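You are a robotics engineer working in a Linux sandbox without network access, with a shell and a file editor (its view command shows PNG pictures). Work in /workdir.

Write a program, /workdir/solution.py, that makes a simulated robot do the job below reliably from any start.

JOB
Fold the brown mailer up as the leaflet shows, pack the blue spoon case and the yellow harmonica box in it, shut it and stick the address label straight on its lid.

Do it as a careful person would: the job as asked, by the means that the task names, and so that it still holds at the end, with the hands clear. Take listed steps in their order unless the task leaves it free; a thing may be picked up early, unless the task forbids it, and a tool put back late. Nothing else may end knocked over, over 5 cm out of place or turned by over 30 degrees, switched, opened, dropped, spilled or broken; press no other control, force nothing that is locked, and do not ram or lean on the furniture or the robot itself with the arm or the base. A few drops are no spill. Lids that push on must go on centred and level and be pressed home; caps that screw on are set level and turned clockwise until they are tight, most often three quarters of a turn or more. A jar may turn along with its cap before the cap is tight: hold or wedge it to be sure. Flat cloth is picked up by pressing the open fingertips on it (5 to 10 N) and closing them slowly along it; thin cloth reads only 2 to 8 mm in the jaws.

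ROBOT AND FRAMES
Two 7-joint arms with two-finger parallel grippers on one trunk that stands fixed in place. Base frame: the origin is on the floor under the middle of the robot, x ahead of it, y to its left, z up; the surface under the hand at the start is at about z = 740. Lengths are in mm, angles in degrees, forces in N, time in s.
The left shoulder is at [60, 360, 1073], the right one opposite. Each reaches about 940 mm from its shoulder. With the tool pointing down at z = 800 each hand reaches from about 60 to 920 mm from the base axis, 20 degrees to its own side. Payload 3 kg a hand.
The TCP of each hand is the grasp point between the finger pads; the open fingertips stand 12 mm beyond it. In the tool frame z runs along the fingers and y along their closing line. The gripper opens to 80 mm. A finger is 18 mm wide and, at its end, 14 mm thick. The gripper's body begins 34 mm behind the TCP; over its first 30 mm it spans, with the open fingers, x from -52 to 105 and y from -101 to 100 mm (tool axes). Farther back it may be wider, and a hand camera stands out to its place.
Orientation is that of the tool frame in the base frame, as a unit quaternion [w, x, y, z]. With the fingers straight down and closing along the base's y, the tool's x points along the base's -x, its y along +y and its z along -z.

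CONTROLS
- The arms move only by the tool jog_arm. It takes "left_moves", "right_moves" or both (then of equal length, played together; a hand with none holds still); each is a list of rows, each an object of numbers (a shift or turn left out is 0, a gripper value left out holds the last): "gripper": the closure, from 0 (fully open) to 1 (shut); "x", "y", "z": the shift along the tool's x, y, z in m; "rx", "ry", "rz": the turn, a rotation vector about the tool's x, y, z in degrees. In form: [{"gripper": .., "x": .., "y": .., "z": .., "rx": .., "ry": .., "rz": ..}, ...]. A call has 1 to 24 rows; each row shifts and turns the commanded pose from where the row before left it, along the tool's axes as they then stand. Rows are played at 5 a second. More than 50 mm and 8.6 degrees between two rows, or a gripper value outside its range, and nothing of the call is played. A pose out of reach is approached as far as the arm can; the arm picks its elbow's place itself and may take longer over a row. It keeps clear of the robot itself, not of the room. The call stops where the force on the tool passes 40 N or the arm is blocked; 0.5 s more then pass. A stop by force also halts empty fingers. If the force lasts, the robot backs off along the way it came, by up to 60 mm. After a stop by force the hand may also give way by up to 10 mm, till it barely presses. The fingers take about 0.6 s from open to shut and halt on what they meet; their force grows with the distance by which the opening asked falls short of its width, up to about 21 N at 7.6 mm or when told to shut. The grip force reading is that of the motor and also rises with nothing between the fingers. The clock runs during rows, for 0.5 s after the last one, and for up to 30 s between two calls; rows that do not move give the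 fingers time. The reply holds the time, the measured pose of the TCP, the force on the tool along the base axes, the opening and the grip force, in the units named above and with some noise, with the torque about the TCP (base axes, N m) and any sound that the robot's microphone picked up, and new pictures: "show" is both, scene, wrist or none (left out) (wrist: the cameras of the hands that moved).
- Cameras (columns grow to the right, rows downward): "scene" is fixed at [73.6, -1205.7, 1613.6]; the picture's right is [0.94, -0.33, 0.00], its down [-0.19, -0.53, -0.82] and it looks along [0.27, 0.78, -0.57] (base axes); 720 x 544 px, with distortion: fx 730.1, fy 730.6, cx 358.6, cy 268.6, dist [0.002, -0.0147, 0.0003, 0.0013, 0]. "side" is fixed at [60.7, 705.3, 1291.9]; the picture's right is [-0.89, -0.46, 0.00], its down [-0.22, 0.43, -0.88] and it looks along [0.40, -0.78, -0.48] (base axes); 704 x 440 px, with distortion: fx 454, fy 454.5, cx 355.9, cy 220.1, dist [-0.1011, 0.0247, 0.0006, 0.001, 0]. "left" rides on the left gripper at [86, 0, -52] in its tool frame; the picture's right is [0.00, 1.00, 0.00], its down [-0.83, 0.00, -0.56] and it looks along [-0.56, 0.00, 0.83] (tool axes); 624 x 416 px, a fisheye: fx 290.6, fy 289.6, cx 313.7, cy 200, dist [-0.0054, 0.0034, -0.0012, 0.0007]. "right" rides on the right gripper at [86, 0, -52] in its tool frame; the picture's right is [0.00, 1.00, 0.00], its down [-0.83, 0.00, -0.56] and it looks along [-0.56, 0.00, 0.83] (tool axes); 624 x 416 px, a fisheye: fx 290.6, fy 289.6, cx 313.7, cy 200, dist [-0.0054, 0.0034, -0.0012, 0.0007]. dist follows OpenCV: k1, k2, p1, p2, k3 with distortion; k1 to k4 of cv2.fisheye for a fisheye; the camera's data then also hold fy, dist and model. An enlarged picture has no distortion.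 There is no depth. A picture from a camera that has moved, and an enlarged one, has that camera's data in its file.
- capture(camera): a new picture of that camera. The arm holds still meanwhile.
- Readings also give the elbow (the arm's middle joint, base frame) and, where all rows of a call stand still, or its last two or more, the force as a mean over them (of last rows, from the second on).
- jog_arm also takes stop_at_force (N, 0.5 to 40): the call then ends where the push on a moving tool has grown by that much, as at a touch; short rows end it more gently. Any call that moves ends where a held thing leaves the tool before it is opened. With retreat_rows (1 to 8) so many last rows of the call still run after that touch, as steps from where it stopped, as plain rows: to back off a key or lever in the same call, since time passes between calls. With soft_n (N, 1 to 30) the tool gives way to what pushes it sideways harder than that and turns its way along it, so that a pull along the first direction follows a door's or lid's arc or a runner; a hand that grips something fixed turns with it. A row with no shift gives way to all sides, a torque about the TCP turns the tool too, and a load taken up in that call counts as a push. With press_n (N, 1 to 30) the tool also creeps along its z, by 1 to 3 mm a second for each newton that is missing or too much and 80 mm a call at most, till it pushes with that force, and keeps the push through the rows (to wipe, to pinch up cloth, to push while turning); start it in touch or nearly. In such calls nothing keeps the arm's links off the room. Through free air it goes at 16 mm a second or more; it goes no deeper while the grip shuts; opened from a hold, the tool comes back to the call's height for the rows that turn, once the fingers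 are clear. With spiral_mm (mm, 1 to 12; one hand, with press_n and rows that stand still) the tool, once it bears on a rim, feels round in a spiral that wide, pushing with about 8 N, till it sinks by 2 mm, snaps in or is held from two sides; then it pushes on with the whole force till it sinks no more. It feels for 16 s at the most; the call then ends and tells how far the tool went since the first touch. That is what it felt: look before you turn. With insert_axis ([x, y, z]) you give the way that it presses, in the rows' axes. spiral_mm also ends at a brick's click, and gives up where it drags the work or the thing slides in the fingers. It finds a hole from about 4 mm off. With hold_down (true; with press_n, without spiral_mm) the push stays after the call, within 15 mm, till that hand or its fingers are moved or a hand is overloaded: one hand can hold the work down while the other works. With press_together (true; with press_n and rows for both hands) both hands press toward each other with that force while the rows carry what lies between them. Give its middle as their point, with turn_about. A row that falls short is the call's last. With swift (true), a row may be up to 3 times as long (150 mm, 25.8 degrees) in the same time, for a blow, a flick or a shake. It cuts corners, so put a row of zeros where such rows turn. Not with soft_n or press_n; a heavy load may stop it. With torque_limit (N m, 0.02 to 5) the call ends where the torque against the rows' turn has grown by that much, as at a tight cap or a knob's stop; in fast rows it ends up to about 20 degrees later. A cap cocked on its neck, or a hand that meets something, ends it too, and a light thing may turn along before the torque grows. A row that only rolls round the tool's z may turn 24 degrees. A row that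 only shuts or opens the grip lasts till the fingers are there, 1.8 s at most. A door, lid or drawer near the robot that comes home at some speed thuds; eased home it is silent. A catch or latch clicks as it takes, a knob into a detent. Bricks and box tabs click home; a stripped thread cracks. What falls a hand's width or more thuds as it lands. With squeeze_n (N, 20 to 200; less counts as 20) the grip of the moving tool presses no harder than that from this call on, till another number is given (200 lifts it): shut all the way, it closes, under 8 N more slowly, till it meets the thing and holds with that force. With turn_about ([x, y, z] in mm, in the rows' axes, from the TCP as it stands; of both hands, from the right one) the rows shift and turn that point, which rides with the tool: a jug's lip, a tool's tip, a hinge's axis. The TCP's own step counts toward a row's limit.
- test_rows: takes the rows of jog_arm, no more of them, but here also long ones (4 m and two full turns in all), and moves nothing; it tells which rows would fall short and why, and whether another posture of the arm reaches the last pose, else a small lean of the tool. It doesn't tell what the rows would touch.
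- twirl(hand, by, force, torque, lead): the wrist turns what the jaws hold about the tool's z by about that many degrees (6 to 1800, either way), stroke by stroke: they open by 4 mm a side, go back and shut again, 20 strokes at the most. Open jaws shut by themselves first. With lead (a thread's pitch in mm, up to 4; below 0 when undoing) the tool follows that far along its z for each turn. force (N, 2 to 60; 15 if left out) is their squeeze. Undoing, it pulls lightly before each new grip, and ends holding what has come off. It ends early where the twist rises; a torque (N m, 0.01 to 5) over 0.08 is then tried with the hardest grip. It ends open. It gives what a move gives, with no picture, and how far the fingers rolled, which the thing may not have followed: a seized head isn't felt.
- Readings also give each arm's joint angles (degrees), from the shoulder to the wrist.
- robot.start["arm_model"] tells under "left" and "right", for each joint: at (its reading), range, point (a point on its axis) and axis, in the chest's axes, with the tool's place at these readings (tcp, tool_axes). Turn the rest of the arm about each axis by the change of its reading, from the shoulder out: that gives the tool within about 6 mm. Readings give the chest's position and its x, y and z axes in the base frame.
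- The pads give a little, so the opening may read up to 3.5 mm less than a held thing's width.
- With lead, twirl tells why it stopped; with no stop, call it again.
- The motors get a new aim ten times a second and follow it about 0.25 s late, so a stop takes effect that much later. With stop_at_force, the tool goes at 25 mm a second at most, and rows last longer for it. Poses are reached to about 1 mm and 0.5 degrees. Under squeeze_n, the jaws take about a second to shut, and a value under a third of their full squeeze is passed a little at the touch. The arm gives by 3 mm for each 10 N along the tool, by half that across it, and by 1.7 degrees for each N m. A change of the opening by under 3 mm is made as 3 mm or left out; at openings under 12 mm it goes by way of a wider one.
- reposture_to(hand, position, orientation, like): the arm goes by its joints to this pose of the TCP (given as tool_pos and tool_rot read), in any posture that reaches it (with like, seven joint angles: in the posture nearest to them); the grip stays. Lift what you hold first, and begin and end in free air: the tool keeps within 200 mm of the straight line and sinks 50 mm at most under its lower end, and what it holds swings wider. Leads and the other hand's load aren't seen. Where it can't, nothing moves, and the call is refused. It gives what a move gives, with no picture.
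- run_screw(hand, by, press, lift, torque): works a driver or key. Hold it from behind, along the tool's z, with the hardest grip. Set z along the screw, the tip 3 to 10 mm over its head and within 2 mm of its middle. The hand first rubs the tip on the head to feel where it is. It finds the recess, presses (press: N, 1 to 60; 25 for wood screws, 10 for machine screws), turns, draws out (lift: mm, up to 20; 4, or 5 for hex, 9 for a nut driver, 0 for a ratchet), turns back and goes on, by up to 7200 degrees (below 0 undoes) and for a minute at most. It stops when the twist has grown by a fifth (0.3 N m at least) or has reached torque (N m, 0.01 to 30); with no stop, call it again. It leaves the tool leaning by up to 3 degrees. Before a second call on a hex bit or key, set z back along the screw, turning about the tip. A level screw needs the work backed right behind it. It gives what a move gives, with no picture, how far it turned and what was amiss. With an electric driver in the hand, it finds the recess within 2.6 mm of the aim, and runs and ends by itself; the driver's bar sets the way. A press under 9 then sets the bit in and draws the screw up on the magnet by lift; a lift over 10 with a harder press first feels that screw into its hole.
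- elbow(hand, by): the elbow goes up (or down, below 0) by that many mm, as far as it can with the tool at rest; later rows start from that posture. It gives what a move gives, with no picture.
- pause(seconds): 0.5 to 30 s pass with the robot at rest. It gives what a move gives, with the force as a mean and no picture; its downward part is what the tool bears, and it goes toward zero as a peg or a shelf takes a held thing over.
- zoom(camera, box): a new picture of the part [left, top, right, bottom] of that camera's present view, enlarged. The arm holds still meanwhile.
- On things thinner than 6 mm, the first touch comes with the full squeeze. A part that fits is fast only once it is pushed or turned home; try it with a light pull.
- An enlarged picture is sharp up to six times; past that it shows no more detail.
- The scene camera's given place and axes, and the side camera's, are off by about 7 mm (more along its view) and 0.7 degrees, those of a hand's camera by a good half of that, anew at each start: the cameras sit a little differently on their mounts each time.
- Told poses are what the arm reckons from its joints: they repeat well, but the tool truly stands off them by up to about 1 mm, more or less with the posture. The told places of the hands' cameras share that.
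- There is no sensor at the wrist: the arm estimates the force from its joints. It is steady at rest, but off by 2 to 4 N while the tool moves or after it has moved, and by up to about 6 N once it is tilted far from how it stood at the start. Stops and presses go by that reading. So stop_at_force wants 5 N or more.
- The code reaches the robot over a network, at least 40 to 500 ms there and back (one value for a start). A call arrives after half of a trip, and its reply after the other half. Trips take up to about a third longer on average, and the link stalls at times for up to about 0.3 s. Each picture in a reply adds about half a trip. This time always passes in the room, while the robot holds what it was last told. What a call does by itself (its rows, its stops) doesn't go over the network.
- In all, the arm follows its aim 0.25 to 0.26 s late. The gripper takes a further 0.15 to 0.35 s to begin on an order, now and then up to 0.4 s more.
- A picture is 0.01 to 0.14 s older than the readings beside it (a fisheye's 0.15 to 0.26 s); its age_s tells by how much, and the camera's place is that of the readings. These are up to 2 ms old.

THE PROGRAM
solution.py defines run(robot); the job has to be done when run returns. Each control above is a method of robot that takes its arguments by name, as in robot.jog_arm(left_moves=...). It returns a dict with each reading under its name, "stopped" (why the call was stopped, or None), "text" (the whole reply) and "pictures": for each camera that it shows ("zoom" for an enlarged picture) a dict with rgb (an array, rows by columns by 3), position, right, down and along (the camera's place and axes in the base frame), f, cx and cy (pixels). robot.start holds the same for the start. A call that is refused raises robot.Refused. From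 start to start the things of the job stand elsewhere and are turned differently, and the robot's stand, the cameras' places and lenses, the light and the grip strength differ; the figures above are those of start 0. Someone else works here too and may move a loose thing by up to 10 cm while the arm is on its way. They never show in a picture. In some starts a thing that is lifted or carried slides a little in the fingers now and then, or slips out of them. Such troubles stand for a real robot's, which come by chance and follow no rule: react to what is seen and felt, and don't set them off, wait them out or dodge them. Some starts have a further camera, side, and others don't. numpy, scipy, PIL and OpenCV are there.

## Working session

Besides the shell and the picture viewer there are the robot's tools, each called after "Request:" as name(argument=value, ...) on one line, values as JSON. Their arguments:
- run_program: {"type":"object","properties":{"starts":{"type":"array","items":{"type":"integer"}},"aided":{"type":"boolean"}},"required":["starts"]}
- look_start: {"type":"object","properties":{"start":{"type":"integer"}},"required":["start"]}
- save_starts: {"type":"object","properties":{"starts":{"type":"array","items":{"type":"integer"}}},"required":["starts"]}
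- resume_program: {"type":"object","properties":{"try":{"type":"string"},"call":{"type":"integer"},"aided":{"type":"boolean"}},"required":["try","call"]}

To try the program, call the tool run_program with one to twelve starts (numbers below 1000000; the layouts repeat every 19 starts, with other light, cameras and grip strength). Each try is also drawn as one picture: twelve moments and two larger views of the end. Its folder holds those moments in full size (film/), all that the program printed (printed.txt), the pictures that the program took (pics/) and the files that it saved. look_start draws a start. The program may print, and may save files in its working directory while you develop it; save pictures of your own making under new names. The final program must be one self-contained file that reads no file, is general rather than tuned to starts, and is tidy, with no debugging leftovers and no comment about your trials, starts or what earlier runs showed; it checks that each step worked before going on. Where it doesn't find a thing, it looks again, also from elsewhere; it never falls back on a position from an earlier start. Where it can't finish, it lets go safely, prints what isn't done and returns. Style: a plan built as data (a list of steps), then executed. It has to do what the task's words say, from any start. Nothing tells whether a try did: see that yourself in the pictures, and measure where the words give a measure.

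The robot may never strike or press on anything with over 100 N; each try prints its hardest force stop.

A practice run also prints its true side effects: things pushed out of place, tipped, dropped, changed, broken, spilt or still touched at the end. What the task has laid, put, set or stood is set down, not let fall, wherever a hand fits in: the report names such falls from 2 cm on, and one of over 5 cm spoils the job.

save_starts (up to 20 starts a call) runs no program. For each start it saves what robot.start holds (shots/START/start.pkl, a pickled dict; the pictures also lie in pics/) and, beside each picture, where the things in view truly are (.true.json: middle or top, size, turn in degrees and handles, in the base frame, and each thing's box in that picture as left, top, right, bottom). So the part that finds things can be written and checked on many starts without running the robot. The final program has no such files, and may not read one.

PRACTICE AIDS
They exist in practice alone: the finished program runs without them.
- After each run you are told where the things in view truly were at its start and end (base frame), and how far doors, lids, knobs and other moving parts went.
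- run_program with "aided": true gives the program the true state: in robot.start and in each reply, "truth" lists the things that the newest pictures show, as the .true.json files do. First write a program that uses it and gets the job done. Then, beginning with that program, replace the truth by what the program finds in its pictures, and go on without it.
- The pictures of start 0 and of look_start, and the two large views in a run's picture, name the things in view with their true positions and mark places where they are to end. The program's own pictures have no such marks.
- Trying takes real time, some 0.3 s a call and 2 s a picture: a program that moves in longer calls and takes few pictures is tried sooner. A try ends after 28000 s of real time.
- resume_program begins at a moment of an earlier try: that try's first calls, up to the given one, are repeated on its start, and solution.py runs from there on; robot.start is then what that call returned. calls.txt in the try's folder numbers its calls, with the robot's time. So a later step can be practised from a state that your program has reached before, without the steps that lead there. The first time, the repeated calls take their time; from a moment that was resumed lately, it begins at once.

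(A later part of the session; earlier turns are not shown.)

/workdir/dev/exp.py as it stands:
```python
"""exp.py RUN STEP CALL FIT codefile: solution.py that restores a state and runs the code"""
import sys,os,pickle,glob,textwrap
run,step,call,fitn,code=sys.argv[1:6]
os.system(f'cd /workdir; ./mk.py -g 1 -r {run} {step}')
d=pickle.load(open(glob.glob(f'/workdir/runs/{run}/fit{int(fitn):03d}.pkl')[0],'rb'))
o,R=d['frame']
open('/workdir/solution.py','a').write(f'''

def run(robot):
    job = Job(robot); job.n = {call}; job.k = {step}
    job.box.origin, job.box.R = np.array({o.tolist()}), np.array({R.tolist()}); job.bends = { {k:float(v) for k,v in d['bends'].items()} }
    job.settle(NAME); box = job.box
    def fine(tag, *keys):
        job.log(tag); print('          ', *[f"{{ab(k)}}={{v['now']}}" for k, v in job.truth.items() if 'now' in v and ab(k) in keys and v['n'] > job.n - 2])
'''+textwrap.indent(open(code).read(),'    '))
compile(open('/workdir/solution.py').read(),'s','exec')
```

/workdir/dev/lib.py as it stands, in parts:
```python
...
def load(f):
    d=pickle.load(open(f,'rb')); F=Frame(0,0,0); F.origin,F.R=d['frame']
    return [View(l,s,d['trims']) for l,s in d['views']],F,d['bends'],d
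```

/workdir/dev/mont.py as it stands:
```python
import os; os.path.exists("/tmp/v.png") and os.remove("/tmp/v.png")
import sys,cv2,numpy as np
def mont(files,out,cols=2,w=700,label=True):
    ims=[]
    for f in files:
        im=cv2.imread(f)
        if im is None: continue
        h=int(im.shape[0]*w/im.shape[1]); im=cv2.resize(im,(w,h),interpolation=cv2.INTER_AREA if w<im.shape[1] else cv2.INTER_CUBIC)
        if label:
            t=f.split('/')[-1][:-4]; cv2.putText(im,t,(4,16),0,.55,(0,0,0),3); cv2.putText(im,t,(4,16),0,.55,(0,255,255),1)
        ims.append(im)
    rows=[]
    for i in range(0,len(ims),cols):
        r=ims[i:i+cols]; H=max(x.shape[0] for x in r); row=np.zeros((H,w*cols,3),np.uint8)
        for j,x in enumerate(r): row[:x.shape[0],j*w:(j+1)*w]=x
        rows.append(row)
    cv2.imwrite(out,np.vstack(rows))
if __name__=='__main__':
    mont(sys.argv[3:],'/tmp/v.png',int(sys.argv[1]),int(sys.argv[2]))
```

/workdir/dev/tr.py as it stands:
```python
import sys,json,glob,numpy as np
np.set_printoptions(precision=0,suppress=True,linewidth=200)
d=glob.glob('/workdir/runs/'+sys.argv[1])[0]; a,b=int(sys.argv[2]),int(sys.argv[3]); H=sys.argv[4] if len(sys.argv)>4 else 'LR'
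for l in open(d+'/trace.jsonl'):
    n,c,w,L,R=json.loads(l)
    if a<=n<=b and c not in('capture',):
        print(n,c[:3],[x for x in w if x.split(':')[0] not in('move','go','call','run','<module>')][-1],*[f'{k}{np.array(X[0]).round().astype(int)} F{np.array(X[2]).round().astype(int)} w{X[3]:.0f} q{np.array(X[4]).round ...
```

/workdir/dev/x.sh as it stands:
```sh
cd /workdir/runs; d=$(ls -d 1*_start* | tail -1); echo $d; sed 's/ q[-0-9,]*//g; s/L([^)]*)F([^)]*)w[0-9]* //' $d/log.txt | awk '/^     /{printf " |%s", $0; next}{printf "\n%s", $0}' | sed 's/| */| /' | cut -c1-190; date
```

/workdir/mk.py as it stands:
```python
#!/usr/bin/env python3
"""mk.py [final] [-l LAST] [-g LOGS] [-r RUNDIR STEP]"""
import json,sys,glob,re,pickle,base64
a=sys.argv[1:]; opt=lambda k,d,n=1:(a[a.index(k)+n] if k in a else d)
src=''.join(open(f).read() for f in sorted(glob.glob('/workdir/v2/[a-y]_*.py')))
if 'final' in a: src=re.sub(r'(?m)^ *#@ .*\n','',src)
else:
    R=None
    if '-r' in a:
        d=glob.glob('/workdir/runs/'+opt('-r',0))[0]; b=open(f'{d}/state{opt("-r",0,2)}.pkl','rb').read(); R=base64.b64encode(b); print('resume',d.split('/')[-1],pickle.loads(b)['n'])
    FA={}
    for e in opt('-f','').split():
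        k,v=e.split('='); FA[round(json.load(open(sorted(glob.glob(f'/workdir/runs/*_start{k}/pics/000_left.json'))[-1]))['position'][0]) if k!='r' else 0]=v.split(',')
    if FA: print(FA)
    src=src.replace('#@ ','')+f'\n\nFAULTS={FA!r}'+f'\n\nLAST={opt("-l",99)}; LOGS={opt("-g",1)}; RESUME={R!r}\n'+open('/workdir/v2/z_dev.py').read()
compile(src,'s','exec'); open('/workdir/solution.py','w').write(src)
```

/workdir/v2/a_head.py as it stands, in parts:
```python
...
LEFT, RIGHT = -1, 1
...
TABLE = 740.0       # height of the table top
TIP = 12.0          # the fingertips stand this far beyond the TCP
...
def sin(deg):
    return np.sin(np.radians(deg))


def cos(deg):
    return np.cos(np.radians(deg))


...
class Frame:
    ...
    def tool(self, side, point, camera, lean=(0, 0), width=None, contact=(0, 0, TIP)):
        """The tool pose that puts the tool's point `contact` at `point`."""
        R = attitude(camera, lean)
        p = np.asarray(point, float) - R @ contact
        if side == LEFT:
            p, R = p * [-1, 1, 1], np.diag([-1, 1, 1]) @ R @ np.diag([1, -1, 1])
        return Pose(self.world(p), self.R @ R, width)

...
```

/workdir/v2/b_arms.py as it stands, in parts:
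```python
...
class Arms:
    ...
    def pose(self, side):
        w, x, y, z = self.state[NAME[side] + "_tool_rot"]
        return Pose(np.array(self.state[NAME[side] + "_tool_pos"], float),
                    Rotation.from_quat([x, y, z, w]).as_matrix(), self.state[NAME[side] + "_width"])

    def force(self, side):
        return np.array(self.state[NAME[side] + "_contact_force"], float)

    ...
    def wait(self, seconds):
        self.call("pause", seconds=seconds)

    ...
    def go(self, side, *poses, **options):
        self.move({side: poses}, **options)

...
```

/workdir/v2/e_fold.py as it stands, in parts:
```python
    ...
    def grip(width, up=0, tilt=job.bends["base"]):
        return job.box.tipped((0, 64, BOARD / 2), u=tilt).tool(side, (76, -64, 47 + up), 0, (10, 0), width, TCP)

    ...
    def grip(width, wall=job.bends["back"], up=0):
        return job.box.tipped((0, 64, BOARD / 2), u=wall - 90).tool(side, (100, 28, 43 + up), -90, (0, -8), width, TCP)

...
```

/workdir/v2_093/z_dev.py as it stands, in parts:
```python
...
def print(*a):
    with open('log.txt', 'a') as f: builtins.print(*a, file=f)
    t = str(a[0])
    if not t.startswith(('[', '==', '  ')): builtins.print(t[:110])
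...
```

Request:
resume_program(try="096_start92", call=188, aided=false)

```text
start 92: the program ran to its end; ended at 387 s after 42 calls; force stops 0; side effects: sold box left back ear is still touched; sold box right side is still touched; sold box right inner is still touched; picture: runs/101_start92/film.png
truly, at the start (base frame, mm): brown mailer middle [353.0, -74.0, 741.0], turned -79.0 degrees; blue spoon case middle [505.0, 298.0, 756.0], turned -72.0 degrees; brown mailer inside top [357.0, -74.0, 743.0], turned -79.0 degrees; yellow harmonica box middle [590.0, 320.0, 757.0], turned -79.0 degrees; address label middle [396.0, -412.0, 815.0], turned -74.0 degrees; sold tray middle [548.0, 309.0, 745.0], turned -75.0 degrees; brown mailer right lid wing middle [558.0, -151.0, 741.0], turned to 0.0 degrees (shut 90.0, open 0.0); brown mailer right back ear middle [467.0, -183.0, 741.0], turned to 0.0 degrees (shut 90.0, open 0.0); brown mailer left lid wing middle [515.0, 72.0, 741.0], turned to 0.0 degrees (shut 90.0, open 0.0); brown mailer lid middle [535.0, -40.0, 741.0], turned to 0.0 degrees (shut 90.0, open 0.0); brown mailer tuck flap middle [622.0, -23.0, 741.0], turned to -0.0 degrees (shut 90.0, open 0.0); brown mailer left back ear middle [419.0, 69.0, 741.0], turned to 0.0 degrees (shut 90.0, open 0.0); label feeder middle [430.0, -402.0, 777.0], turned -74.0 degrees; brown mailer back wall middle [445.0, -57.0, 741.0], turned to -0.0 degrees (shut 90.0, open 0.0); mailer leaflet middle [882.0, -64.0, 873.0], turned -92.0 degrees; brown mailer right wall top middle [384.0, -237.0, 741.0], turned to 0.0 degrees (shut 90.0, open 0.0)
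truly, at the end (base frame, mm): brown mailer middle [522.0, -20.0, 741.0], turned -89.0 degrees; blue spoon case middle [505.0, 298.0, 756.0], turned -72.0 degrees; brown mailer inside top [526.0, -20.0, 743.0], turned -89.0 degrees; yellow harmonica box middle [590.0, 320.0, 757.0], turned -79.0 degrees; address label middle [396.0, -412.0, 815.0], turned -74.0 degrees; brown mailer right front ear middle [486.0, -120.0, 771.0], turned to 89.7 degrees (shut 90.0, open 0.0); brown mailer left back ear middle [556.0, 81.0, 769.0], turned to 90.2 degrees (shut 90.0, open 0.0); brown mailer right outer wall middle [523.0, -123.0, 771.0], turned to 90.0 degrees (shut 90.0, open 0.0); brown mailer right inner wall middle [523.0, -116.0, 772.0], turned to 99.3 degrees (shut 90.0, open 0.0); brown mailer right wall top middle [523.0, -119.0, 801.0], turned to 81.1 degrees (shut 90.0, open 0.0); brown mailer left outer wall middle [521.0, 113.0, 746.0], turned to 9.6 degrees (shut 90.0, open 0.0); brown mailer left front ear middle [484.0, 81.0, 771.0], turned to 88.7 degrees (shut 90.0, open 0.0); brown mailer left wall top middle [521.0, 145.0, 752.0], turned to 0.4 degrees (shut 90.0, open 0.0); brown mailer left lid wing middle [584.0, 95.0, 865.0], turned to -1.4 degrees (shut 90.0, open 0.0); brown mailer left inner wall middle [520.0, 177.0, 758.0], turned to 0.1 degrees (shut 90.0, open 0.0); brown mailer front wall middle [457.0, -20.0, 771.0], turned to 87.1 degrees (shut 90.0, open 0.0)
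truly, parts that move: brown mailer right lid wing turns from 90 (shut) to 0 (open) degrees: 0 at the start, 0 to 0 on the way, 0 at the end; brown mailer right back ear turns from 90 (shut) to 0 (open) degrees: 0 at the start, 0 to 0 on the way, 0 at the end; brown mailer left lid wing turns from 90 (shut) to 0 (open) degrees: 0 at the start, -1.5 to 0 on the way, -1.4 at the end; brown mailer lid turns from 90 (shut) to 0 (open) degrees: 0 at the start, 0 to 0 on the way, 0 at the end; brown mailer tuck flap turns from 90 (shut) to 0 (open) degrees: -0 at the start, -0 to -0 on the way, -0 at the end; brown mailer left back ear turns from 90 (shut) to 0 (open) degrees: 0 at the start, 0 to 90.2 on the way, 90.2 at the end; brown mailer back wall turns from 90 (shut) to 0 (open) degrees: -0 at the start, -0 to -0 on the way, -0 at the end; brown mailer right wall top turns from 90 (shut) to 0 (open) degrees: 0 at the start, 0 to 81.1 on the way, 81.1 at the end
```

```bash
sh /workdir/dev/x.sh
```

```text
101_start92

[190] z12     R(101 -29 30)F(6 -2 14)w10  | |      grip 9.6
[194] shut    R(101 -30 31)F(2 -0 -1)w9  | |      grip 10.2
[196] z11     R(101 -30 30)F(4 -5 14)w9  | |      grip 9.0
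[198] O10     R(101 -29 30)F(4 -6 17)w13  | |      grip 0.0
[200] O8      R(101 -29 30)F(5 -7 22)w13  | 
[202] O6      R(101 -29 30)F(7 -8 27)w13  | 
[204] O4.5    R(100 -29 29)F(9 -11 33)w13  | 
[207] open    R(100 -30 40)F(1 1 0)w16  | 
[210] shut    R(101 -30 40)F(2 1 1)w9  | |      grip 22.2
[212] z22     R(101 -30 40)F(5 -4 16)w9  | 
[214] z20     R(101 -30 40)F(6 -5 21)w9  | 
[216] z18     R(100 -30 40)F(7 -7 26)w9  | 
[218] z16     R(100 -29 38)F(5 -5 26)w9  | 
[220] z14     R(100 -29 37)F(5 -5 27)w9  | 
[222] z13     R(100 -28 36)F(5 -2 27)w9  | 
[224] z11     R(100 -28 34)F(4 -3 27)w9  | 
[226] z10     R(100 -28 33)F(4 -3 28)w9  | 
[228] z8      R(100 -27 30)F(4 -2 24)w9  | 
  TEXT[229] heard: click, click
[230] z6      R(100 -27 30)F(4 -3 26)w9  | 
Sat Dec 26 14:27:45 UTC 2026
```

```bash
cd /workdir; cat > /tmp/x.py <<'E'
side=RIGHT; K=('rtop','rinne','rwall')
def jaws(*way): return [box.tool(side,(u,-29,z),-90,(lean,0),w,(0,w/2,TIP)) for u,z,lean,w in way]
def astride(z,w,lean=0): return box.tool(side,(101,-29,z+20),-90,(lean,0),w,(0,0,-8))
def g(): print('      grip', job.state['right_grasp_force'])
job.aim[side]=jaws((97.5,24,2,4))[0]
job.go(side,*jaws((97.5,12,0,4)),step=1); fine('z12',*K); g()
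job.go(side,astride(17,16)); job.go(side,astride(22,16,-4)); job.go(side,astride(23,4,-4),step=.3); job.wait(.5); fine('shut',*K); g()
z=17
while not job.clicks and z>1 and job.force(side)[2]<29:
    job.go(side,astride(z,4,-4),step=1); fine(f'z{z:.0f}',*K)
    z -= np.clip((32 - job.force(side)[2]) / 3.3, 1, 2)
E
python3 dev/exp.py 096_start92 7 188 174 /tmp/x.py
```

```text
resume 096_start92 159
```

Request:
resume_program(try="096_start92", call=188, aided=true)

```text
start 92: the program ran to its end; ended at 372 s after 21 calls; force stops 0; side effects: sold box left back ear is still touched; sold box right side is still touched; sold box right inner is still touched; sold box right roll is still touched; picture: runs/102_start92/film.png
truly, at the start (base frame, mm): brown mailer middle [353.0, -74.0, 741.0], turned -79.0 degrees; blue spoon case middle [505.0, 298.0, 756.0], turned -72.0 degrees; brown mailer inside top [357.0, -74.0, 743.0], turned -79.0 degrees; yellow harmonica box middle [590.0, 320.0, 757.0], turned -79.0 degrees; address label middle [396.0, -412.0, 815.0], turned -74.0 degrees; sold tray middle [548.0, 309.0, 745.0], turned -75.0 degrees; brown mailer right lid wing middle [558.0, -151.0, 741.0], turned to 0.0 degrees (shut 90.0, open 0.0); brown mailer right back ear middle [467.0, -183.0, 741.0], turned to 0.0 degrees (shut 90.0, open 0.0); brown mailer left lid wing middle [515.0, 72.0, 741.0], turned to 0.0 degrees (shut 90.0, open 0.0); brown mailer lid middle [535.0, -40.0, 741.0], turned to 0.0 degrees (shut 90.0, open 0.0); brown mailer tuck flap middle [622.0, -23.0, 741.0], turned to -0.0 degrees (shut 90.0, open 0.0); brown mailer left back ear middle [419.0, 69.0, 741.0], turned to 0.0 degrees (shut 90.0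, open 0.0); label feeder middle [430.0, -402.0, 777.0], turned -74.0 degrees; brown mailer back wall middle [445.0, -57.0, 741.0], turned to -0.0 degrees (shut 90.0, open 0.0); mailer leaflet middle [882.0, -64.0, 873.0], turned -92.0 degrees; brown mailer right wall top middle [384.0, -237.0, 741.0], turned to 0.0 degrees (shut 90.0, open 0.0)
truly, at the end (base frame, mm): brown mailer middle [522.0, -21.0, 741.0], turned -89.0 degrees; blue spoon case middle [505.0, 298.0, 756.0], turned -72.0 degrees; brown mailer inside top [526.0, -21.0, 743.0], turned -89.0 degrees; yellow harmonica box middle [590.0, 320.0, 757.0], turned -79.0 degrees; address label middle [396.0, -412.0, 815.0], turned -74.0 degrees; brown mailer right front ear middle [486.0, -121.0, 771.0], turned to 89.6 degrees (shut 90.0, open 0.0); brown mailer left back ear middle [556.0, 80.0, 769.0], turned to 89.6 degrees (shut 90.0, open 0.0); brown mailer right outer wall middle [524.0, -124.0, 771.0], turned to 89.9 degrees (shut 90.0, open 0.0); brown mailer right inner wall middle [524.0, -118.0, 774.0], turned to 109.8 degrees (shut 90.0, open 0.0); brown mailer right wall top middle [524.0, -121.0, 802.0], turned to 70.2 degrees (shut 90.0, open 0.0); brown mailer left outer wall middle [521.0, 112.0, 746.0], turned to 9.6 degrees (shut 90.0, open 0.0); brown mailer left front ear middle [484.0, 79.0, 772.0], turned to 88.8 degrees (shut 90.0, open 0.0); brown mailer left wall top middle [520.0, 144.0, 752.0], turned to 0.4 degrees (shut 90.0, open 0.0); brown mailer left lid wing middle [584.0, 94.0, 865.0], turned to -1.4 degrees (shut 90.0, open 0.0); brown mailer left inner wall middle [520.0, 176.0, 758.0], turned to 0.1 degrees (shut 90.0, open 0.0); brown mailer front wall middle [457.0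, -22.0, 771.0], turned to 86.3 degrees (shut 90.0, open 0.0)
truly, parts that move: brown mailer right lid wing turns from 90 (shut) to 0 (open) degrees: 0 at the start, 0 to 0 on the way, 0 at the end; brown mailer right back ear turns from 90 (shut) to 0 (open) degrees: 0 at the start, 0 to 0 on the way, 0 at the end; brown mailer left lid wing turns from 90 (shut) to 0 (open) degrees: 0 at the start, -1.5 to 0 on the way, -1.4 at the end; brown mailer lid turns from 90 (shut) to 0 (open) degrees: 0 at the start, 0 to 0 on the way, 0 at the end; brown mailer tuck flap turns from 90 (shut) to 0 (open) degrees: -0 at the start, -0 to -0 on the way, -0 at the end; brown mailer left back ear turns from 90 (shut) to 0 (open) degrees: 0 at the start, 0 to 89.7 on the way, 89.6 at the end; brown mailer back wall turns from 90 (shut) to 0 (open) degrees: -0 at the start, -0 to -0 on the way, -0 at the end; brown mailer right wall top turns from 90 (shut) to 0 (open) degrees: 0 at the start, 0 to 71.9 on the way, 70.2 at the end
```

```bash
sh /workdir/dev/x.sh
```

```text
102_start92

[190] z12     R(101 -29 30)F(6 -2 14)w10 box(2 3 1| 0|0) rtop=70 rinne=109 rwall=90 lwall=10 fron=86 |           rtop=69.5 rinne=108.7 rwall=89.9 |      grip 9.6
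[195] shut    R(102 -29 35)F(2 0 1)w10 box(2 2 2| 0|0) rinne=111 |           rtop=68.9 rinne=111.1 rwall=90.0 |      grip 11.2
[197] z17     R(102 -29 34)F(5 -4 12)w10 box(2 2 1| 0|0)  |           rtop=69.1 rinne=110.9 rwall=90.0
[199] z15     R(101 -29 32)F(5 -2 12)w10 box(2 2 1| 0|0)  |           rtop=69.2 rinne=110.8 rwall=90.0
[201] z13     R(102 -28 30)F(4 -1 13)w10 box(2 2 1| 0|0)  |           rtop=69.4 rinne=110.7 rwall=90.0
[203] z11     R(102 -28 30)F(6 -0 17)w10 box(2 2 1| 0|0)  |           rtop=69.4 rinne=110.6 rwall=90.0
[205] z9      R(101 -28 30)F(7 -2 22)w10 box(2 2 1| 0|0)  |           rtop=69.5 rinne=110.5 rwall=90.0
[207] z7      R(101 -28 30)F(8 -3 27)w10 box(2 2 1| 0|0)  |           rtop=69.8 rinne=110.2 rwall=90.0
[209] z6      R(101 -28 30)F(9 -5 30)w10 box(2 2 1| 0|0) rinne=110 |           rtop=70.2 rinne=109.8 rwall=89.9
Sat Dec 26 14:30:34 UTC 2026
```

```bash
cd /workdir/runs; python3 - <<'E'
import glob,pickle,numpy as np
for d in sorted(glob.glob('096_start*'))[:11]:
    t=pickle.load(open(d+'/state10.pkl','rb'))['truth']; o=''
    for s in ('right','left'):
        w,a,b=[t[f'brown mailer {s} {k}']['now'] for k in ('outer wall','wall top','inner wall')]
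        u=-59*np.cos(np.radians(w)); th=np.radians([w,w+a,w+a+b]); L=np.array([59,6.8,60])
        o+=f' {w:5.1f} {a:5.1f} {b:5.1f} tip({(L*np.cos(th)).sum():5.2f},{1.4+(L*np.sin(th)).sum():5.2f}) |'
    print(d[-2:],o, t['brown mailer front wall']['now'], t['brown mailer back wall']['now'])
E
```

```text
81   89.5  87.8  91.5 tip(-7.53, 0.73) |  89.5  88.8  90.5 tip(-7.54, 0.61) | 90.2 89.8
82   89.6  84.3  95.0 tip(-7.50, 1.13) |  89.5  89.2  90.1 tip(-7.54, 0.57) | 90.3 89.7
83   89.5  88.1  91.2 tip(-7.54, 0.70) |  89.6  84.5  94.8 tip(-7.50, 1.11) | 90.3 89.5
84   89.5  89.1  90.2 tip(-7.54, 0.58) |  89.6  83.9  95.4 tip(-7.50, 1.18) | 90.1 89.4
85   89.5  88.5  90.8 tip(-7.54, 0.65) |  89.5  86.4  92.9 tip(-7.52, 0.90) | 90.4 89.8
86   89.6  84.0  95.2 tip(-7.60, 1.17) |  89.5  89.3  90.0 tip(-7.54, 0.55) | 90.2 89.2
87   89.5  87.8  91.5 tip(-7.53, 0.73) |  89.5  88.4  90.9 tip(-7.54, 0.66) | 90.1 90.0
88   89.5  88.5  90.8 tip(-7.54, 0.65) |  89.5  88.8  90.5 tip(-7.54, 0.61) | 90.4 90.1
89   89.5  88.0  91.3 tip(-7.54, 0.71) |  89.5  88.5  90.8 tip(-7.54, 0.65) | 90.0 89.3
90   89.5  88.4  90.9 tip(-7.54, 0.66) |  89.5  89.1  90.2 tip(-7.54, 0.58) | 90.2 89.6
91   89.5  88.2  91.1 tip(-7.54, 0.68) |  89.5  88.3  91.0 tip(-7.54, 0.67) | 90.3 89.0
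```

```bash
cd /workdir; cat > /tmp/x.py <<'E'
side=RIGHT; K=('rtop','rinne','rwall')
def jaws(*way): return [box.tool(side,(u,-29,z),-90,(lean,0),w,(0,w/2,TIP)) for u,z,lean,w in way]
def astride(z,w,lean=0): return box.tool(side,(101,-29,z+20),-90,(lean,0),w,(0,0,-8))
def g(): print('      grip', job.state['right_grasp_force'])
job.aim[side]=jaws((97.5,24,2,4))[0]
job.go(side,*jaws((97.5,12,0,4)),step=1); fine('z12',*K); g()
job.go(side,astride(24,16)); job.grip(side,4); job.wait(.5); fine('over',*K)
for z in (15,13,16.5):
    job.go(side,astride(22,16)); job.go(side,astride(z,16),step=1); fine(f'palm{z}',*K)
    job.go(side,astride(z-1,0),step=.2); fine('shut',*K); g()
    job.go(side,astride(11,0),step=1); fine('z11',*K); g()
    job.go(side,astride(10.5,14),step=.1); fine('open',*K); g()
    if job.clicks: break
E
python3 dev/exp.py 096_start92 7 188 174 /tmp/x.py
```

```text
resume 096_start92 159
```

Request:
resume_program(try="096_start92", call=188, aided=true)

```text
start 92: the program ran to its end; ended at 390 s after 33 calls; force stops 0; side effects: sold box left back ear is still touched; sold box right inner is still touched; sold box right roll is still touched; picture: runs/103_start92/film.png
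truly, at the start (base frame, mm): brown mailer middle [353.0, -74.0, 741.0], turned -79.0 degrees; blue spoon case middle [505.0, 298.0, 756.0], turned -72.0 degrees; brown mailer inside top [357.0, -74.0, 743.0], turned -79.0 degrees; yellow harmonica box middle [590.0, 320.0, 757.0], turned -79.0 degrees; address label middle [396.0, -412.0, 815.0], turned -74.0 degrees; sold tray middle [548.0, 309.0, 745.0], turned -75.0 degrees; brown mailer right lid wing middle [558.0, -151.0, 741.0], turned to 0.0 degrees (shut 90.0, open 0.0); brown mailer right back ear middle [467.0, -183.0, 741.0], turned to 0.0 degrees (shut 90.0, open 0.0); brown mailer left lid wing middle [515.0, 72.0, 741.0], turned to 0.0 degrees (shut 90.0, open 0.0); brown mailer lid middle [535.0, -40.0, 741.0], turned to 0.0 degrees (shut 90.0, open 0.0); brown mailer tuck flap middle [622.0, -23.0, 741.0], turned to -0.0 degrees (shut 90.0, open 0.0); brown mailer left back ear middle [419.0, 69.0, 741.0], turned to 0.0 degrees (shut 90.0, open 0.0); label feeder middle [430.0, -402.0, 777.0], turned -74.0 degrees; brown mailer back wall middle [445.0, -57.0, 741.0], turned to -0.0 degrees (shut 90.0, open 0.0); mailer leaflet middle [882.0, -64.0, 873.0], turned -92.0 degrees; brown mailer right wall top middle [384.0, -237.0, 741.0], turned to 0.0 degrees (shut 90.0, open 0.0)
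truly, at the end (base frame, mm): brown mailer middle [523.0, -21.0, 741.0], turned -89.0 degrees; blue spoon case middle [505.0, 298.0, 756.0], turned -72.0 degrees; brown mailer inside top [527.0, -21.0, 743.0], turned -89.0 degrees; yellow harmonica box middle [590.0, 320.0, 757.0], turned -79.0 degrees; address label middle [396.0, -412.0, 815.0], turned -74.0 degrees; brown mailer right front ear middle [488.0, -122.0, 772.0], turned to 89.6 degrees (shut 90.0, open 0.0); brown mailer left back ear middle [556.0, 80.0, 769.0], turned to 89.2 degrees (shut 90.0, open 0.0); brown mailer right outer wall middle [525.0, -125.0, 771.0], turned to 89.8 degrees (shut 90.0, open 0.0); brown mailer right inner wall middle [525.0, -116.0, 774.0], turned to 104.8 degrees (shut 90.0, open 0.0); brown mailer right wall top middle [525.0, -121.0, 802.0], turned to 70.1 degrees (shut 90.0, open 0.0); brown mailer left outer wall middle [520.0, 111.0, 746.0], turned to 9.5 degrees (shut 90.0, open 0.0); brown mailer left front ear middle [484.0, 79.0, 772.0], turned to 88.7 degrees (shut 90.0, open 0.0); brown mailer left wall top middle [520.0, 144.0, 752.0], turned to 0.4 degrees (shut 90.0, open 0.0); brown mailer left lid wing middle [583.0, 94.0, 865.0], turned to -1.4 degrees (shut 90.0, open 0.0); brown mailer left inner wall middle [519.0, 176.0, 758.0], turned to 0.1 degrees (shut 90.0, open 0.0); brown mailer front wall middle [457.0, -23.0, 771.0], turned to 86.3 degrees (shut 90.0, open 0.0)
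truly, parts that move: brown mailer right lid wing turns from 90 (shut) to 0 (open) degrees: 0 at the start, 0 to 0 on the way, 0 at the end; brown mailer right back ear turns from 90 (shut) to 0 (open) degrees: 0 at the start, 0 to 0 on the way, 0 at the end; brown mailer left lid wing turns from 90 (shut) to 0 (open) degrees: 0 at the start, -1.5 to 0 on the way, -1.4 at the end; brown mailer lid turns from 90 (shut) to 0 (open) degrees: 0 at the start, 0 to 0 on the way, 0 at the end; brown mailer tuck flap turns from 90 (shut) to 0 (open) degrees: -0 at the start, -0 to -0 on the way, -0 at the end; brown mailer left back ear turns from 90 (shut) to 0 (open) degrees: 0 at the start, 0 to 89.9 on the way, 89.2 at the end; brown mailer back wall turns from 90 (shut) to 0 (open) degrees: -0 at the start, -0 to -0 on the way, -0 at the end; brown mailer right wall top turns from 90 (shut) to 0 (open) degrees: 0 at the start, 0 to 71.9 on the way, 70.1 at the end
```

```bash
sh /workdir/dev/x.sh
```

```text
103_start92

[190] z12     R(101 -29 30)F(6 -2 14)w10 box(2 3 1| 0|0) rtop=70 rinne=109 rwall=90 lwall=10 fron=86 |           rtop=69.5 rinne=108.7 rwall=89.9 |      grip 9.6
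[194] over    R(102 -30 36)F(1 0 1)w9 box(2 2 1| -1|0) rinne=110 |           rtop=69.6 rinne=110.5 rwall=90.0
[197] palm15  R(101 -29 29)F(-4 0 5)w16 box(3 2 1| 0|0) rtop=72 rinne=101 |           rtop=71.9 rinne=101.4 rwall=89.4
[199] shut    R(102 -29 30)F(-2 -2 9)w9 box(2 3 1| 0|0) rtop=69 rinne=111 |           rtop=69.2 rinne=110.8 rwall=90.0 |      grip 21.8
[201] z11     R(102 -29 30)F(1 -5 16)w9 box(2 3 1| 0|0)  |           rtop=69.3 rinne=110.7 rwall=90.0 |      grip 22.3
[203] open    R(102 -29 29)F(3 -5 18)w14 box(2 2 1| 0|0) rinne=107 |           rtop=70.0 rinne=107.2 rwall=89.8 |      grip 0.0
[206] palm13  R(101 -29 30)F(2 -5 12)w17 box(2 3 1| 0|0)  |           rtop=70.0 rinne=107.0 rwall=89.7
[208] shut    R(102 -29 30)F(3 -2 12)w9 box(2 3 1| 0|0) rinne=110 |           rtop=69.6 rinne=110.5 rwall=90.0 |      grip 22.4
[210] z11     R(102 -28 30)F(5 -5 20)w9 box(2 3 1| 0|0)  |           rtop=69.6 rinne=110.5 rwall=90.0 |      grip 21.8
[212] open    R(101 -28 30)F(5 -1 18)w15 box(2 3 1| 0|0) rinne=105 |           rtop=70.0 rinne=105.0 rwall=89.8 |      grip 1.5
[215] palm16.5 R(101 -29 30)F(-3 1 4)w15 box(3 3 1| 0|0) rtop=71 rinne=103 |           rtop=71.3 rinne=102.6 rwall=89.5
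[217] shut    R(102 -29 30)F(-1 -0 6)w9 box(2 4 1| 0|0) rtop=69 rinne=111 |           rtop=69.4 rinne=110.7 rwall=90.0 |      grip 22.2
[219] z11     R(102 -29 30)F(1 -3 18)w9 box(2 3 1| 0|0)  |           rtop=69.4 rinne=110.7 rwall=90.0 |      grip 21.9
[221] open    R(101 -29 30)F(4 -5 18)w15 box(2 3 1| 0|0) rinne=105 |           rtop=70.1 rinne=104.8 rwall=89.8 |      grip 1.5
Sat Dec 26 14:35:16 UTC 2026
```

```bash
cd /workdir; cat > /tmp/x.py <<'E'
side=RIGHT; K=('rtop','rinne','rwall')
def jaws(*way): return [box.tool(side,(u,-29,z),-90,(lean,0),w,(0,w/2,TIP)) for u,z,lean,w in way]
def astride(z,w,lean=0): return box.tool(side,(101,-29,z+20),-90,(lean,0),w,(0,0,-8))
def g(): print('      z %.2f' % (job.pose(side).p[2]-TABLE), 'w', job.pose(side).width, job.state['right_ft_torque'])
job.aim[side]=jaws((97.5,24,2,4))[0]
job.go(side,*jaws((97.5,12,0,4)),step=1); fine('z12',*K); g()
top=28
job.go(side,astride(17,16)); job.go(side,astride(top,16))
job.grip(side,0); job.wait(.5); fine('shut',*K); g()
z=top-6
while not job.clicks and z>1 and job.force(side)[2]<31:
    job.go(side,astride(z,0),step=1); fine(f'z{z:.0f}',*K); g()
    z -= np.clip((34 - job.force(side)[2]) / 3.3, 1, 2)
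E
python3 dev/exp.py 096_start92 7 188 174 /tmp/x.py
```

```text
resume 096_start92 159
```

Request:
resume_program(try="096_start92", call=188, aided=true)

```text
start 92: the program ran to its end; ended at 370 s after 27 calls; force stops 0; side effects: sold box left back ear is still touched; sold box right side is still touched; sold box right inner is still touched; sold box right roll is still touched; picture: runs/104_start92/film.png
truly, at the start (base frame, mm): brown mailer middle [353.0, -74.0, 741.0], turned -79.0 degrees; blue spoon case middle [505.0, 298.0, 756.0], turned -72.0 degrees; brown mailer inside top [357.0, -74.0, 743.0], turned -79.0 degrees; yellow harmonica box middle [590.0, 320.0, 757.0], turned -79.0 degrees; address label middle [396.0, -412.0, 815.0], turned -74.0 degrees; sold tray middle [548.0, 309.0, 745.0], turned -75.0 degrees; brown mailer right lid wing middle [558.0, -151.0, 741.0], turned to 0.0 degrees (shut 90.0, open 0.0); brown mailer right back ear middle [467.0, -183.0, 741.0], turned to 0.0 degrees (shut 90.0, open 0.0); brown mailer left lid wing middle [515.0, 72.0, 741.0], turned to 0.0 degrees (shut 90.0, open 0.0); brown mailer lid middle [535.0, -40.0, 741.0], turned to 0.0 degrees (shut 90.0, open 0.0); brown mailer tuck flap middle [622.0, -23.0, 741.0], turned to -0.0 degrees (shut 90.0, open 0.0); brown mailer left back ear middle [419.0, 69.0, 741.0], turned to 0.0 degrees (shut 90.0, open 0.0); label feeder middle [430.0, -402.0, 777.0], turned -74.0 degrees; brown mailer back wall middle [445.0, -57.0, 741.0], turned to -0.0 degrees (shut 90.0, open 0.0); mailer leaflet middle [882.0, -64.0, 873.0], turned -92.0 degrees; brown mailer right wall top middle [384.0, -237.0, 741.0], turned to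 0.0 degrees (shut 90.0, open 0.0)
truly, at the end (base frame, mm): brown mailer middle [523.0, -20.0, 741.0], turned -89.0 degrees; blue spoon case middle [505.0, 298.0, 756.0], turned -72.0 degrees; brown mailer inside top [527.0, -20.0, 743.0], turned -89.0 degrees; yellow harmonica box middle [590.0, 320.0, 757.0], turned -79.0 degrees; address label middle [396.0, -412.0, 815.0], turned -74.0 degrees; brown mailer right front ear middle [487.0, -121.0, 771.0], turned to 89.5 degrees (shut 90.0, open 0.0); brown mailer left back ear middle [556.0, 80.0, 769.0], turned to 89.9 degrees (shut 90.0, open 0.0); brown mailer right outer wall middle [524.0, -123.0, 771.0], turned to 89.7 degrees (shut 90.0, open 0.0); brown mailer right inner wall middle [524.0, -117.0, 773.0], turned to 100.0 degrees (shut 90.0, open 0.0); brown mailer right wall top middle [524.0, -120.0, 801.0], turned to 80.3 degrees (shut 90.0, open 0.0); brown mailer left outer wall middle [521.0, 113.0, 746.0], turned to 9.6 degrees (shut 90.0, open 0.0); brown mailer left front ear middle [484.0, 80.0, 771.0], turned to 88.7 degrees (shut 90.0, open 0.0); brown mailer left wall top middle [520.0, 145.0, 752.0], turned to 0.4 degrees (shut 90.0, open 0.0); brown mailer left lid wing middle [584.0, 95.0, 865.0], turned to -1.4 degrees (shut 90.0, open 0.0); brown mailer left inner wall middle [520.0, 177.0, 758.0], turned to 0.1 degrees (shut 90.0, open 0.0); brown mailer front wall middle [457.0, -21.0, 771.0], turned to 87.1 degrees (shut 90.0, open 0.0)
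truly, parts that move: brown mailer right lid wing turns from 90 (shut) to 0 (open) degrees: 0 at the start, 0 to 0 on the way, 0 at the end; brown mailer right back ear turns from 90 (shut) to 0 (open) degrees: 0 at the start, 0 to 0 on the way, 0 at the end; brown mailer left lid wing turns from 90 (shut) to 0 (open) degrees: 0 at the start, -1.5 to 0 on the way, -1.4 at the end; brown mailer lid turns from 90 (shut) to 0 (open) degrees: 0 at the start, 0 to 0 on the way, 0 at the end; brown mailer tuck flap turns from 90 (shut) to 0 (open) degrees: -0 at the start, -0 to -0 on the way, -0 at the end; brown mailer left back ear turns from 90 (shut) to 0 (open) degrees: 0 at the start, 0 to 90 on the way, 89.9 at the end; brown mailer back wall turns from 90 (shut) to 0 (open) degrees: -0 at the start, -0 to -0 on the way, -0 at the end; brown mailer right wall top turns from 90 (shut) to 0 (open) degrees: 0 at the start, 0 to 80.3 on the way, 80.3 at the end
```

```bash
sh /workdir/dev/x.sh
```

```text
104_start92

[190] z12     R(101 -29 30)F(6 -2 14)w10 box(2 3 1| 0|0) rtop=70 rinne=109 rwall=90 lwall=10 fron=86 |           rtop=69.5 rinne=108.7 rwall=89.9 |      z 29.70 w 10.4 [0.27, 0.38, 0.1]
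[195] shut    R(102 -30 41)F(2 -0 0)w9 box(2 2 1| 0|0) rinne=111 |           rtop=69.3 rinne=110.8 rwall=90.0 |      z 40.70 w 9.1 [0.03, 0.02, 0.02]
[197] z22     R(101 -30 41)F(5 -4 15)w9 box(2 2 1| 0|0)  |           rtop=69.2 rinne=110.8 rwall=90.0 |      z 40.60 w 9.1 [-0.03, 0.16, -0.03]
[199] z20     R(101 -30 41)F(6 -6 20)w9 box(2 2 1| 0|0)  |           rtop=69.3 rinne=110.8 rwall=90.0 |      z 40.60 w 9.1 [-0.03, 0.05, 0.0]
[201] z18     R(101 -30 40)F(7 -7 25)w9 box(2 2 1| 0|0)  |           rtop=69.5 rinne=110.5 rwall=90.0 |      z 40.30 w 9.1 [0.0, 0.07, 0.06]
[203] z16     R(101 -29 39)F(6 -6 25)w9 box(2 3 1| 0|0)  |           rtop=69.8 rinne=110.2 rwall=90.0 |      z 38.70 w 9.1 [0.11, 0.31, 0.12]
[205] z14     R(101 -28 37)F(5 -4 25)w9 box(1 3 1| 0|0)  |           rtop=70.1 rinne=110.0 rwall=90.0 |      z 36.80 w 9.1 [0.1, 0.12, 0.17]
[207] z12     R(101 -28 35)F(4 -3 24)w9 box(1 3 1| 0|0)  |           rtop=70.1 rinne=109.9 rwall=90.0 |      z 34.70 w 9.1 [0.08, -0.05, 0.25]
[209] z10     R(101 -28 32)F(4 -3 24)w9 box(1 3 1| 0|0) rinne=110 |           rtop=70.3 rinne=109.8 rwall=90.0 |      z 32.20 w 9.1 [0.12, 0.1, 0.21]
[211] z8      R(101 -28 32)F(5 -4 25)w9 box(1 3 1| 0|0) rtop=70 |           rtop=70.5 rinne=109.6 rwall=90.0 |      z 31.50 w 9.1 [0.11, 0.22, 0.11]
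[213] z6      R(101 -27 29)F(3 -3 24)w9 box(1 3 1| 0|0) rtop=78 rinne=103 |           rtop=77.6 rinne=102.7 rwall=89.8 |      z 28.90 w 9.4 [-0.08, 0.38, 0.39]
  TEXT[214] heard: click, click
[215] z4      R(101 -27 28)F(4 -3 28)w9 box(1 3 1| 0|0) rtop=80 rinne=100 |           rtop=80.3 rinne=100.0 rwall=89.7 |      z 28.50 w 9.4 [-0.05, 0.4, 0.43]
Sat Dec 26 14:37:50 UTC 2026
```

```bash
cd /workdir/runs; f(){ sed 's/ q[-0-9,]*//g' 096_start$1/log.txt | awk "/^== $2 /{f=1} /^== $3 /{f=0} f" | cut -c1-190; }; f 83 6 7; echo; f 87 0 1; echo; f 89 2 3
```

```text
== 6 turn in the left ears (call 131, 257 s) 
      site [528. -48.] blocked 0
[138] pinch   L(-202 -30 142)F(-0 -1 0)w40 R(76 -65 47)F(1 -1 1)w3 box(-1 -1 2|0|0) 
[142] look    sup 0.62/0.59 moved(1 -0|0.1) back~49 lid~1 | box(-2 -0 2|0|0) 
  TEXT[144] stopped in row 5 (left hand): the force on the tool passed its limit at 40 N (the readings are from after the stop); the commanded pose is now the measured one
turn in the left ears: stopped in row 5 (left hand): the force on the tool passed its limit at 40 N (the readings are from after the stop); the commanded pose is now the measured one
   at ['fold_ears:977', 'go:185', 'move:209']
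[144] FAILED  L(-169 122 61)F(-1 -0 0)w0 R(75 -64 47)F(0 -0 -0)w3 box(-2 -0 2|0|0) 
[153] look    sup 0.64/0.63 moved(-1 0|0.1) back~50 lid~1 | box(-2 -1 1|0|0) 
      site [528. -48.] blocked 0
[157] pinch   L(-140 22 242)F(-1 -1 0)w80 R(76 -65 47)F(-1 0 -2)w3 box(-2 -1 2|0|0) 
[160] look    sup 0.64/0.61 moved(0 -1|0.1) back~49 | box(-2 0 2|0|0) 
[164] ear     L(-69 58 46)F(0 -2 -0)w0 R(76 -64 47)F(-0 0 -1)w3 box(-2 0 2|0|0) back=46 lbear=155
[169] ear     L(-71 -31 48)F(-0 1 0)w0 R(76 -64 47)F(-0 -1 0)w3 box(-3 -1 2|0|0) lbear=89 lfear=156
[174] look    sup 0.62/0.60 moved(-0 0|0.1) back~49 lid~-0 | box(-1 0 2|0|0) back=49 lfear=89
      shows left back ear 0.97 of 2462
      shows left front ear 0.96 of 1316

== 0 survey the table (call 0, 0 s) 
      the mailer at [ 485.5 -133.6  740. ] supports 0.68 0.67 0.15 0.27
[15] look    sup 0.68/0.68 moved(2 -5|-0.1) | box(0 0 1|-0|0) 
      trims [-0.9 -2.  -8.6  0.1  0.   0. ] [-2.3  0.8 -2.9  0.4  0.6  0.5]
survey the table: the views of the blank disagree
   at ['survey:731', 'require:42']
[15] FAILED  L(-147 126 302)F(-1 1 1)w80 R(147 -46 302)F(1 -1 0)w80 box(2 -5 1|-0|0) 
[23] look    sup 0.68/0.68 moved(1 -5|-0.1) | box(1 -0 1|-0|0) 
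      the mailer at [ 481.5 -137.4  740. ] supports 0.70 0.59 0.11 0.23
[36] look    sup 0.72/0.72 moved(1 0|0.0) | box(0 0 1|-0|0) 
      trims [-0.6 -1.6 -8.9  0.1  0.  -0.1] [-2.5 -1.6 -3.5  0.1  0.6  0.5]
      the spoon case at [462.7 211.8 745. ] supports 0.83 0.89 0.70 0.72
[36] the spoon case off (-0.9 -0.9 11.0|-0.5) tilt 0
      the harmonica box at [518.7 282.6 745. ] supports 0.78 0.61 0.65 0.37
[36] the harmonica box off (-1.9 1.7 12.0|0.0) tilt 0
      the label at [ 541.7 -572.   815. ] supports 1.00 0.95 1.00 1.00
[36] the label off (1.2 0.3 0.0|-0.2) tilt 0

== 2 raise the front wall (call 35, 56 s) 
[51] load    L(-1 -126 13)F(-1 -8 3)w0 R(-0 36 18)F(-2 6 9)w60 box(-0 5 1|-1|0) 
[52] lift    L(-0 -110 50)F(0 -7 0)w0 R(-0 36 18)F(-1 6 9)w60 box(-1 9 1|-1|0) fron=39
  TEXT[54] stopped in row 4 (left hand): the force on the tool passed its limit at 40 N (the readings are from after the stop); the commanded pose is now the measured one
raise the front wall: stopped in row 4 (left hand): the force on the tool passed its limit at 40 N (the readings are from after the stop); the commanded pose is now the measured one
   at ['raise_front:836', 'go:185', 'move:209']
[54] FAILED  L(-3 -137 14)F(-0 0 -1)w10 R(-1 35 18)F(-3 -0 1)w59 box(-0 8 1|-1|0) fron=15
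[65] look    sup 0.94/0.94 moved(0 8|-0.3) fron~15 | box(0 -0 1|-0|0) 
[71] over    L(1 -41 28)F(-4 -1 19)w0 R(-0 35 18)F(0 2 12)w60 box(0 3 1|1|0) lfear=-46 rfear=-46 fron=151
[81] look    sup 0.93/0.93 moved(-0 3|0.1) fron~84 lfear~-23 rfear~-24 | box(0 -1 1|1|0) lfear=-22 rfear=-22 fron=86
      shows front 0.64 of 10199
```

```bash
cd /workdir/runs; for d in 089_start* 093_start* 096_start*; do echo -n "${d: -2}:$(grep -m1 'the mailer at' $d/log.txt | awk '{print $(NF-3)}')/$(grep -m1 'look ' $d/log.txt | awk '{print $4}' | cut -d/ -f1) "; done; echo; for d in 093_start* 096_start*; do echo -n "${d: -2}:$(grep 'look  ' $d/log.txt | awk '{print $4}' | cut -d/ -f2 | sort -n | head -3 | tr '\n' ',') "; done; echo; python3 ../dev/tr.py 096_start83 142 144 L; python3 ../dev/tr.py 096_start83 160 162 L; python3 ../dev/mont.py 2 620 096_start87/fit015l.jpg 096_start87/fit015r.jpg
```

```text
50:0.66/0.95 51:0.89/0.82 52:0.85/0.88 53:0.84/0.90 54:0.87/0.86 55:0.98/0.97 56:0.67/0.82 62:0.91/0.88 65:0.94/0.90 68:0.82/0.87 69:0.90/0.95 70:0.94/0.93 71:0.80/0.86 72:0.89/0.94 73:0.89/0.81 74:0.96/0.96 75:0.77/0.83 76:0.89/0.85 77:0.97/0.94 78:0.80/0.79 79:0.99/0.97 80:0.93/0.93 81:0.76/0.72 82:0.90/0.89 83:0.82/0.84 84:0.81/0.91 85:0.93/0.94 86:0.97/0.94 87:0.68/0.68 88:0.98/0.96 89:0.93/0.90 90:0.91/0.88 91:0.97/0.89 92:0.74/0.79 
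69:0.56,0.58,0.61, 70:0.50,0.53,0.56, 71:0.50,0.52,0.56, 72:0.47,0.47,0.50, 73:0.54,0.60,0.61, 74:0.52,0.57,0.59, 75:0.42,0.47,0.54, 76:0.36,0.41,0.49, 77:0.49,0.50,0.51, 78:0.54,0.55,0.56, 79:0.50,0.55,0.57, 80:0.46,0.50,0.54, 81:0.11,0.42,0.45, 82:0.25,0.54,0.57, 83:0.15,0.50,0.51, 84:0.17,0.54,0.55, 85:0.13,0.52,0.57, 86:0.17,0.47,0.51, 87:0.20,0.47,0.48, 88:0.25,0.50,0.52, 89:0.19,0.54,0.56, 90:0.20,0.47,0.52, 91:0.20,0.48,0.55, 92:0.54,0.55,0.56, 
143 jog travel:257 L[650 134 827] F[-1 1 0] w0 q[2 37 17 106 10 42 -71]
144 jog fold_ears:977 L[648 123 801] F[0 1 0] w0 q[0 40 20 107 13 37 -75]
161 jog travel:257 L[649 134 828] F[-1 0 2] w0 q[-1 37 20 106 7 42 -69]
162 jog fold_ears:977 L[561 67 789] F[0 2 2] w0 q[20 32 10 123 16 20 -28]
```

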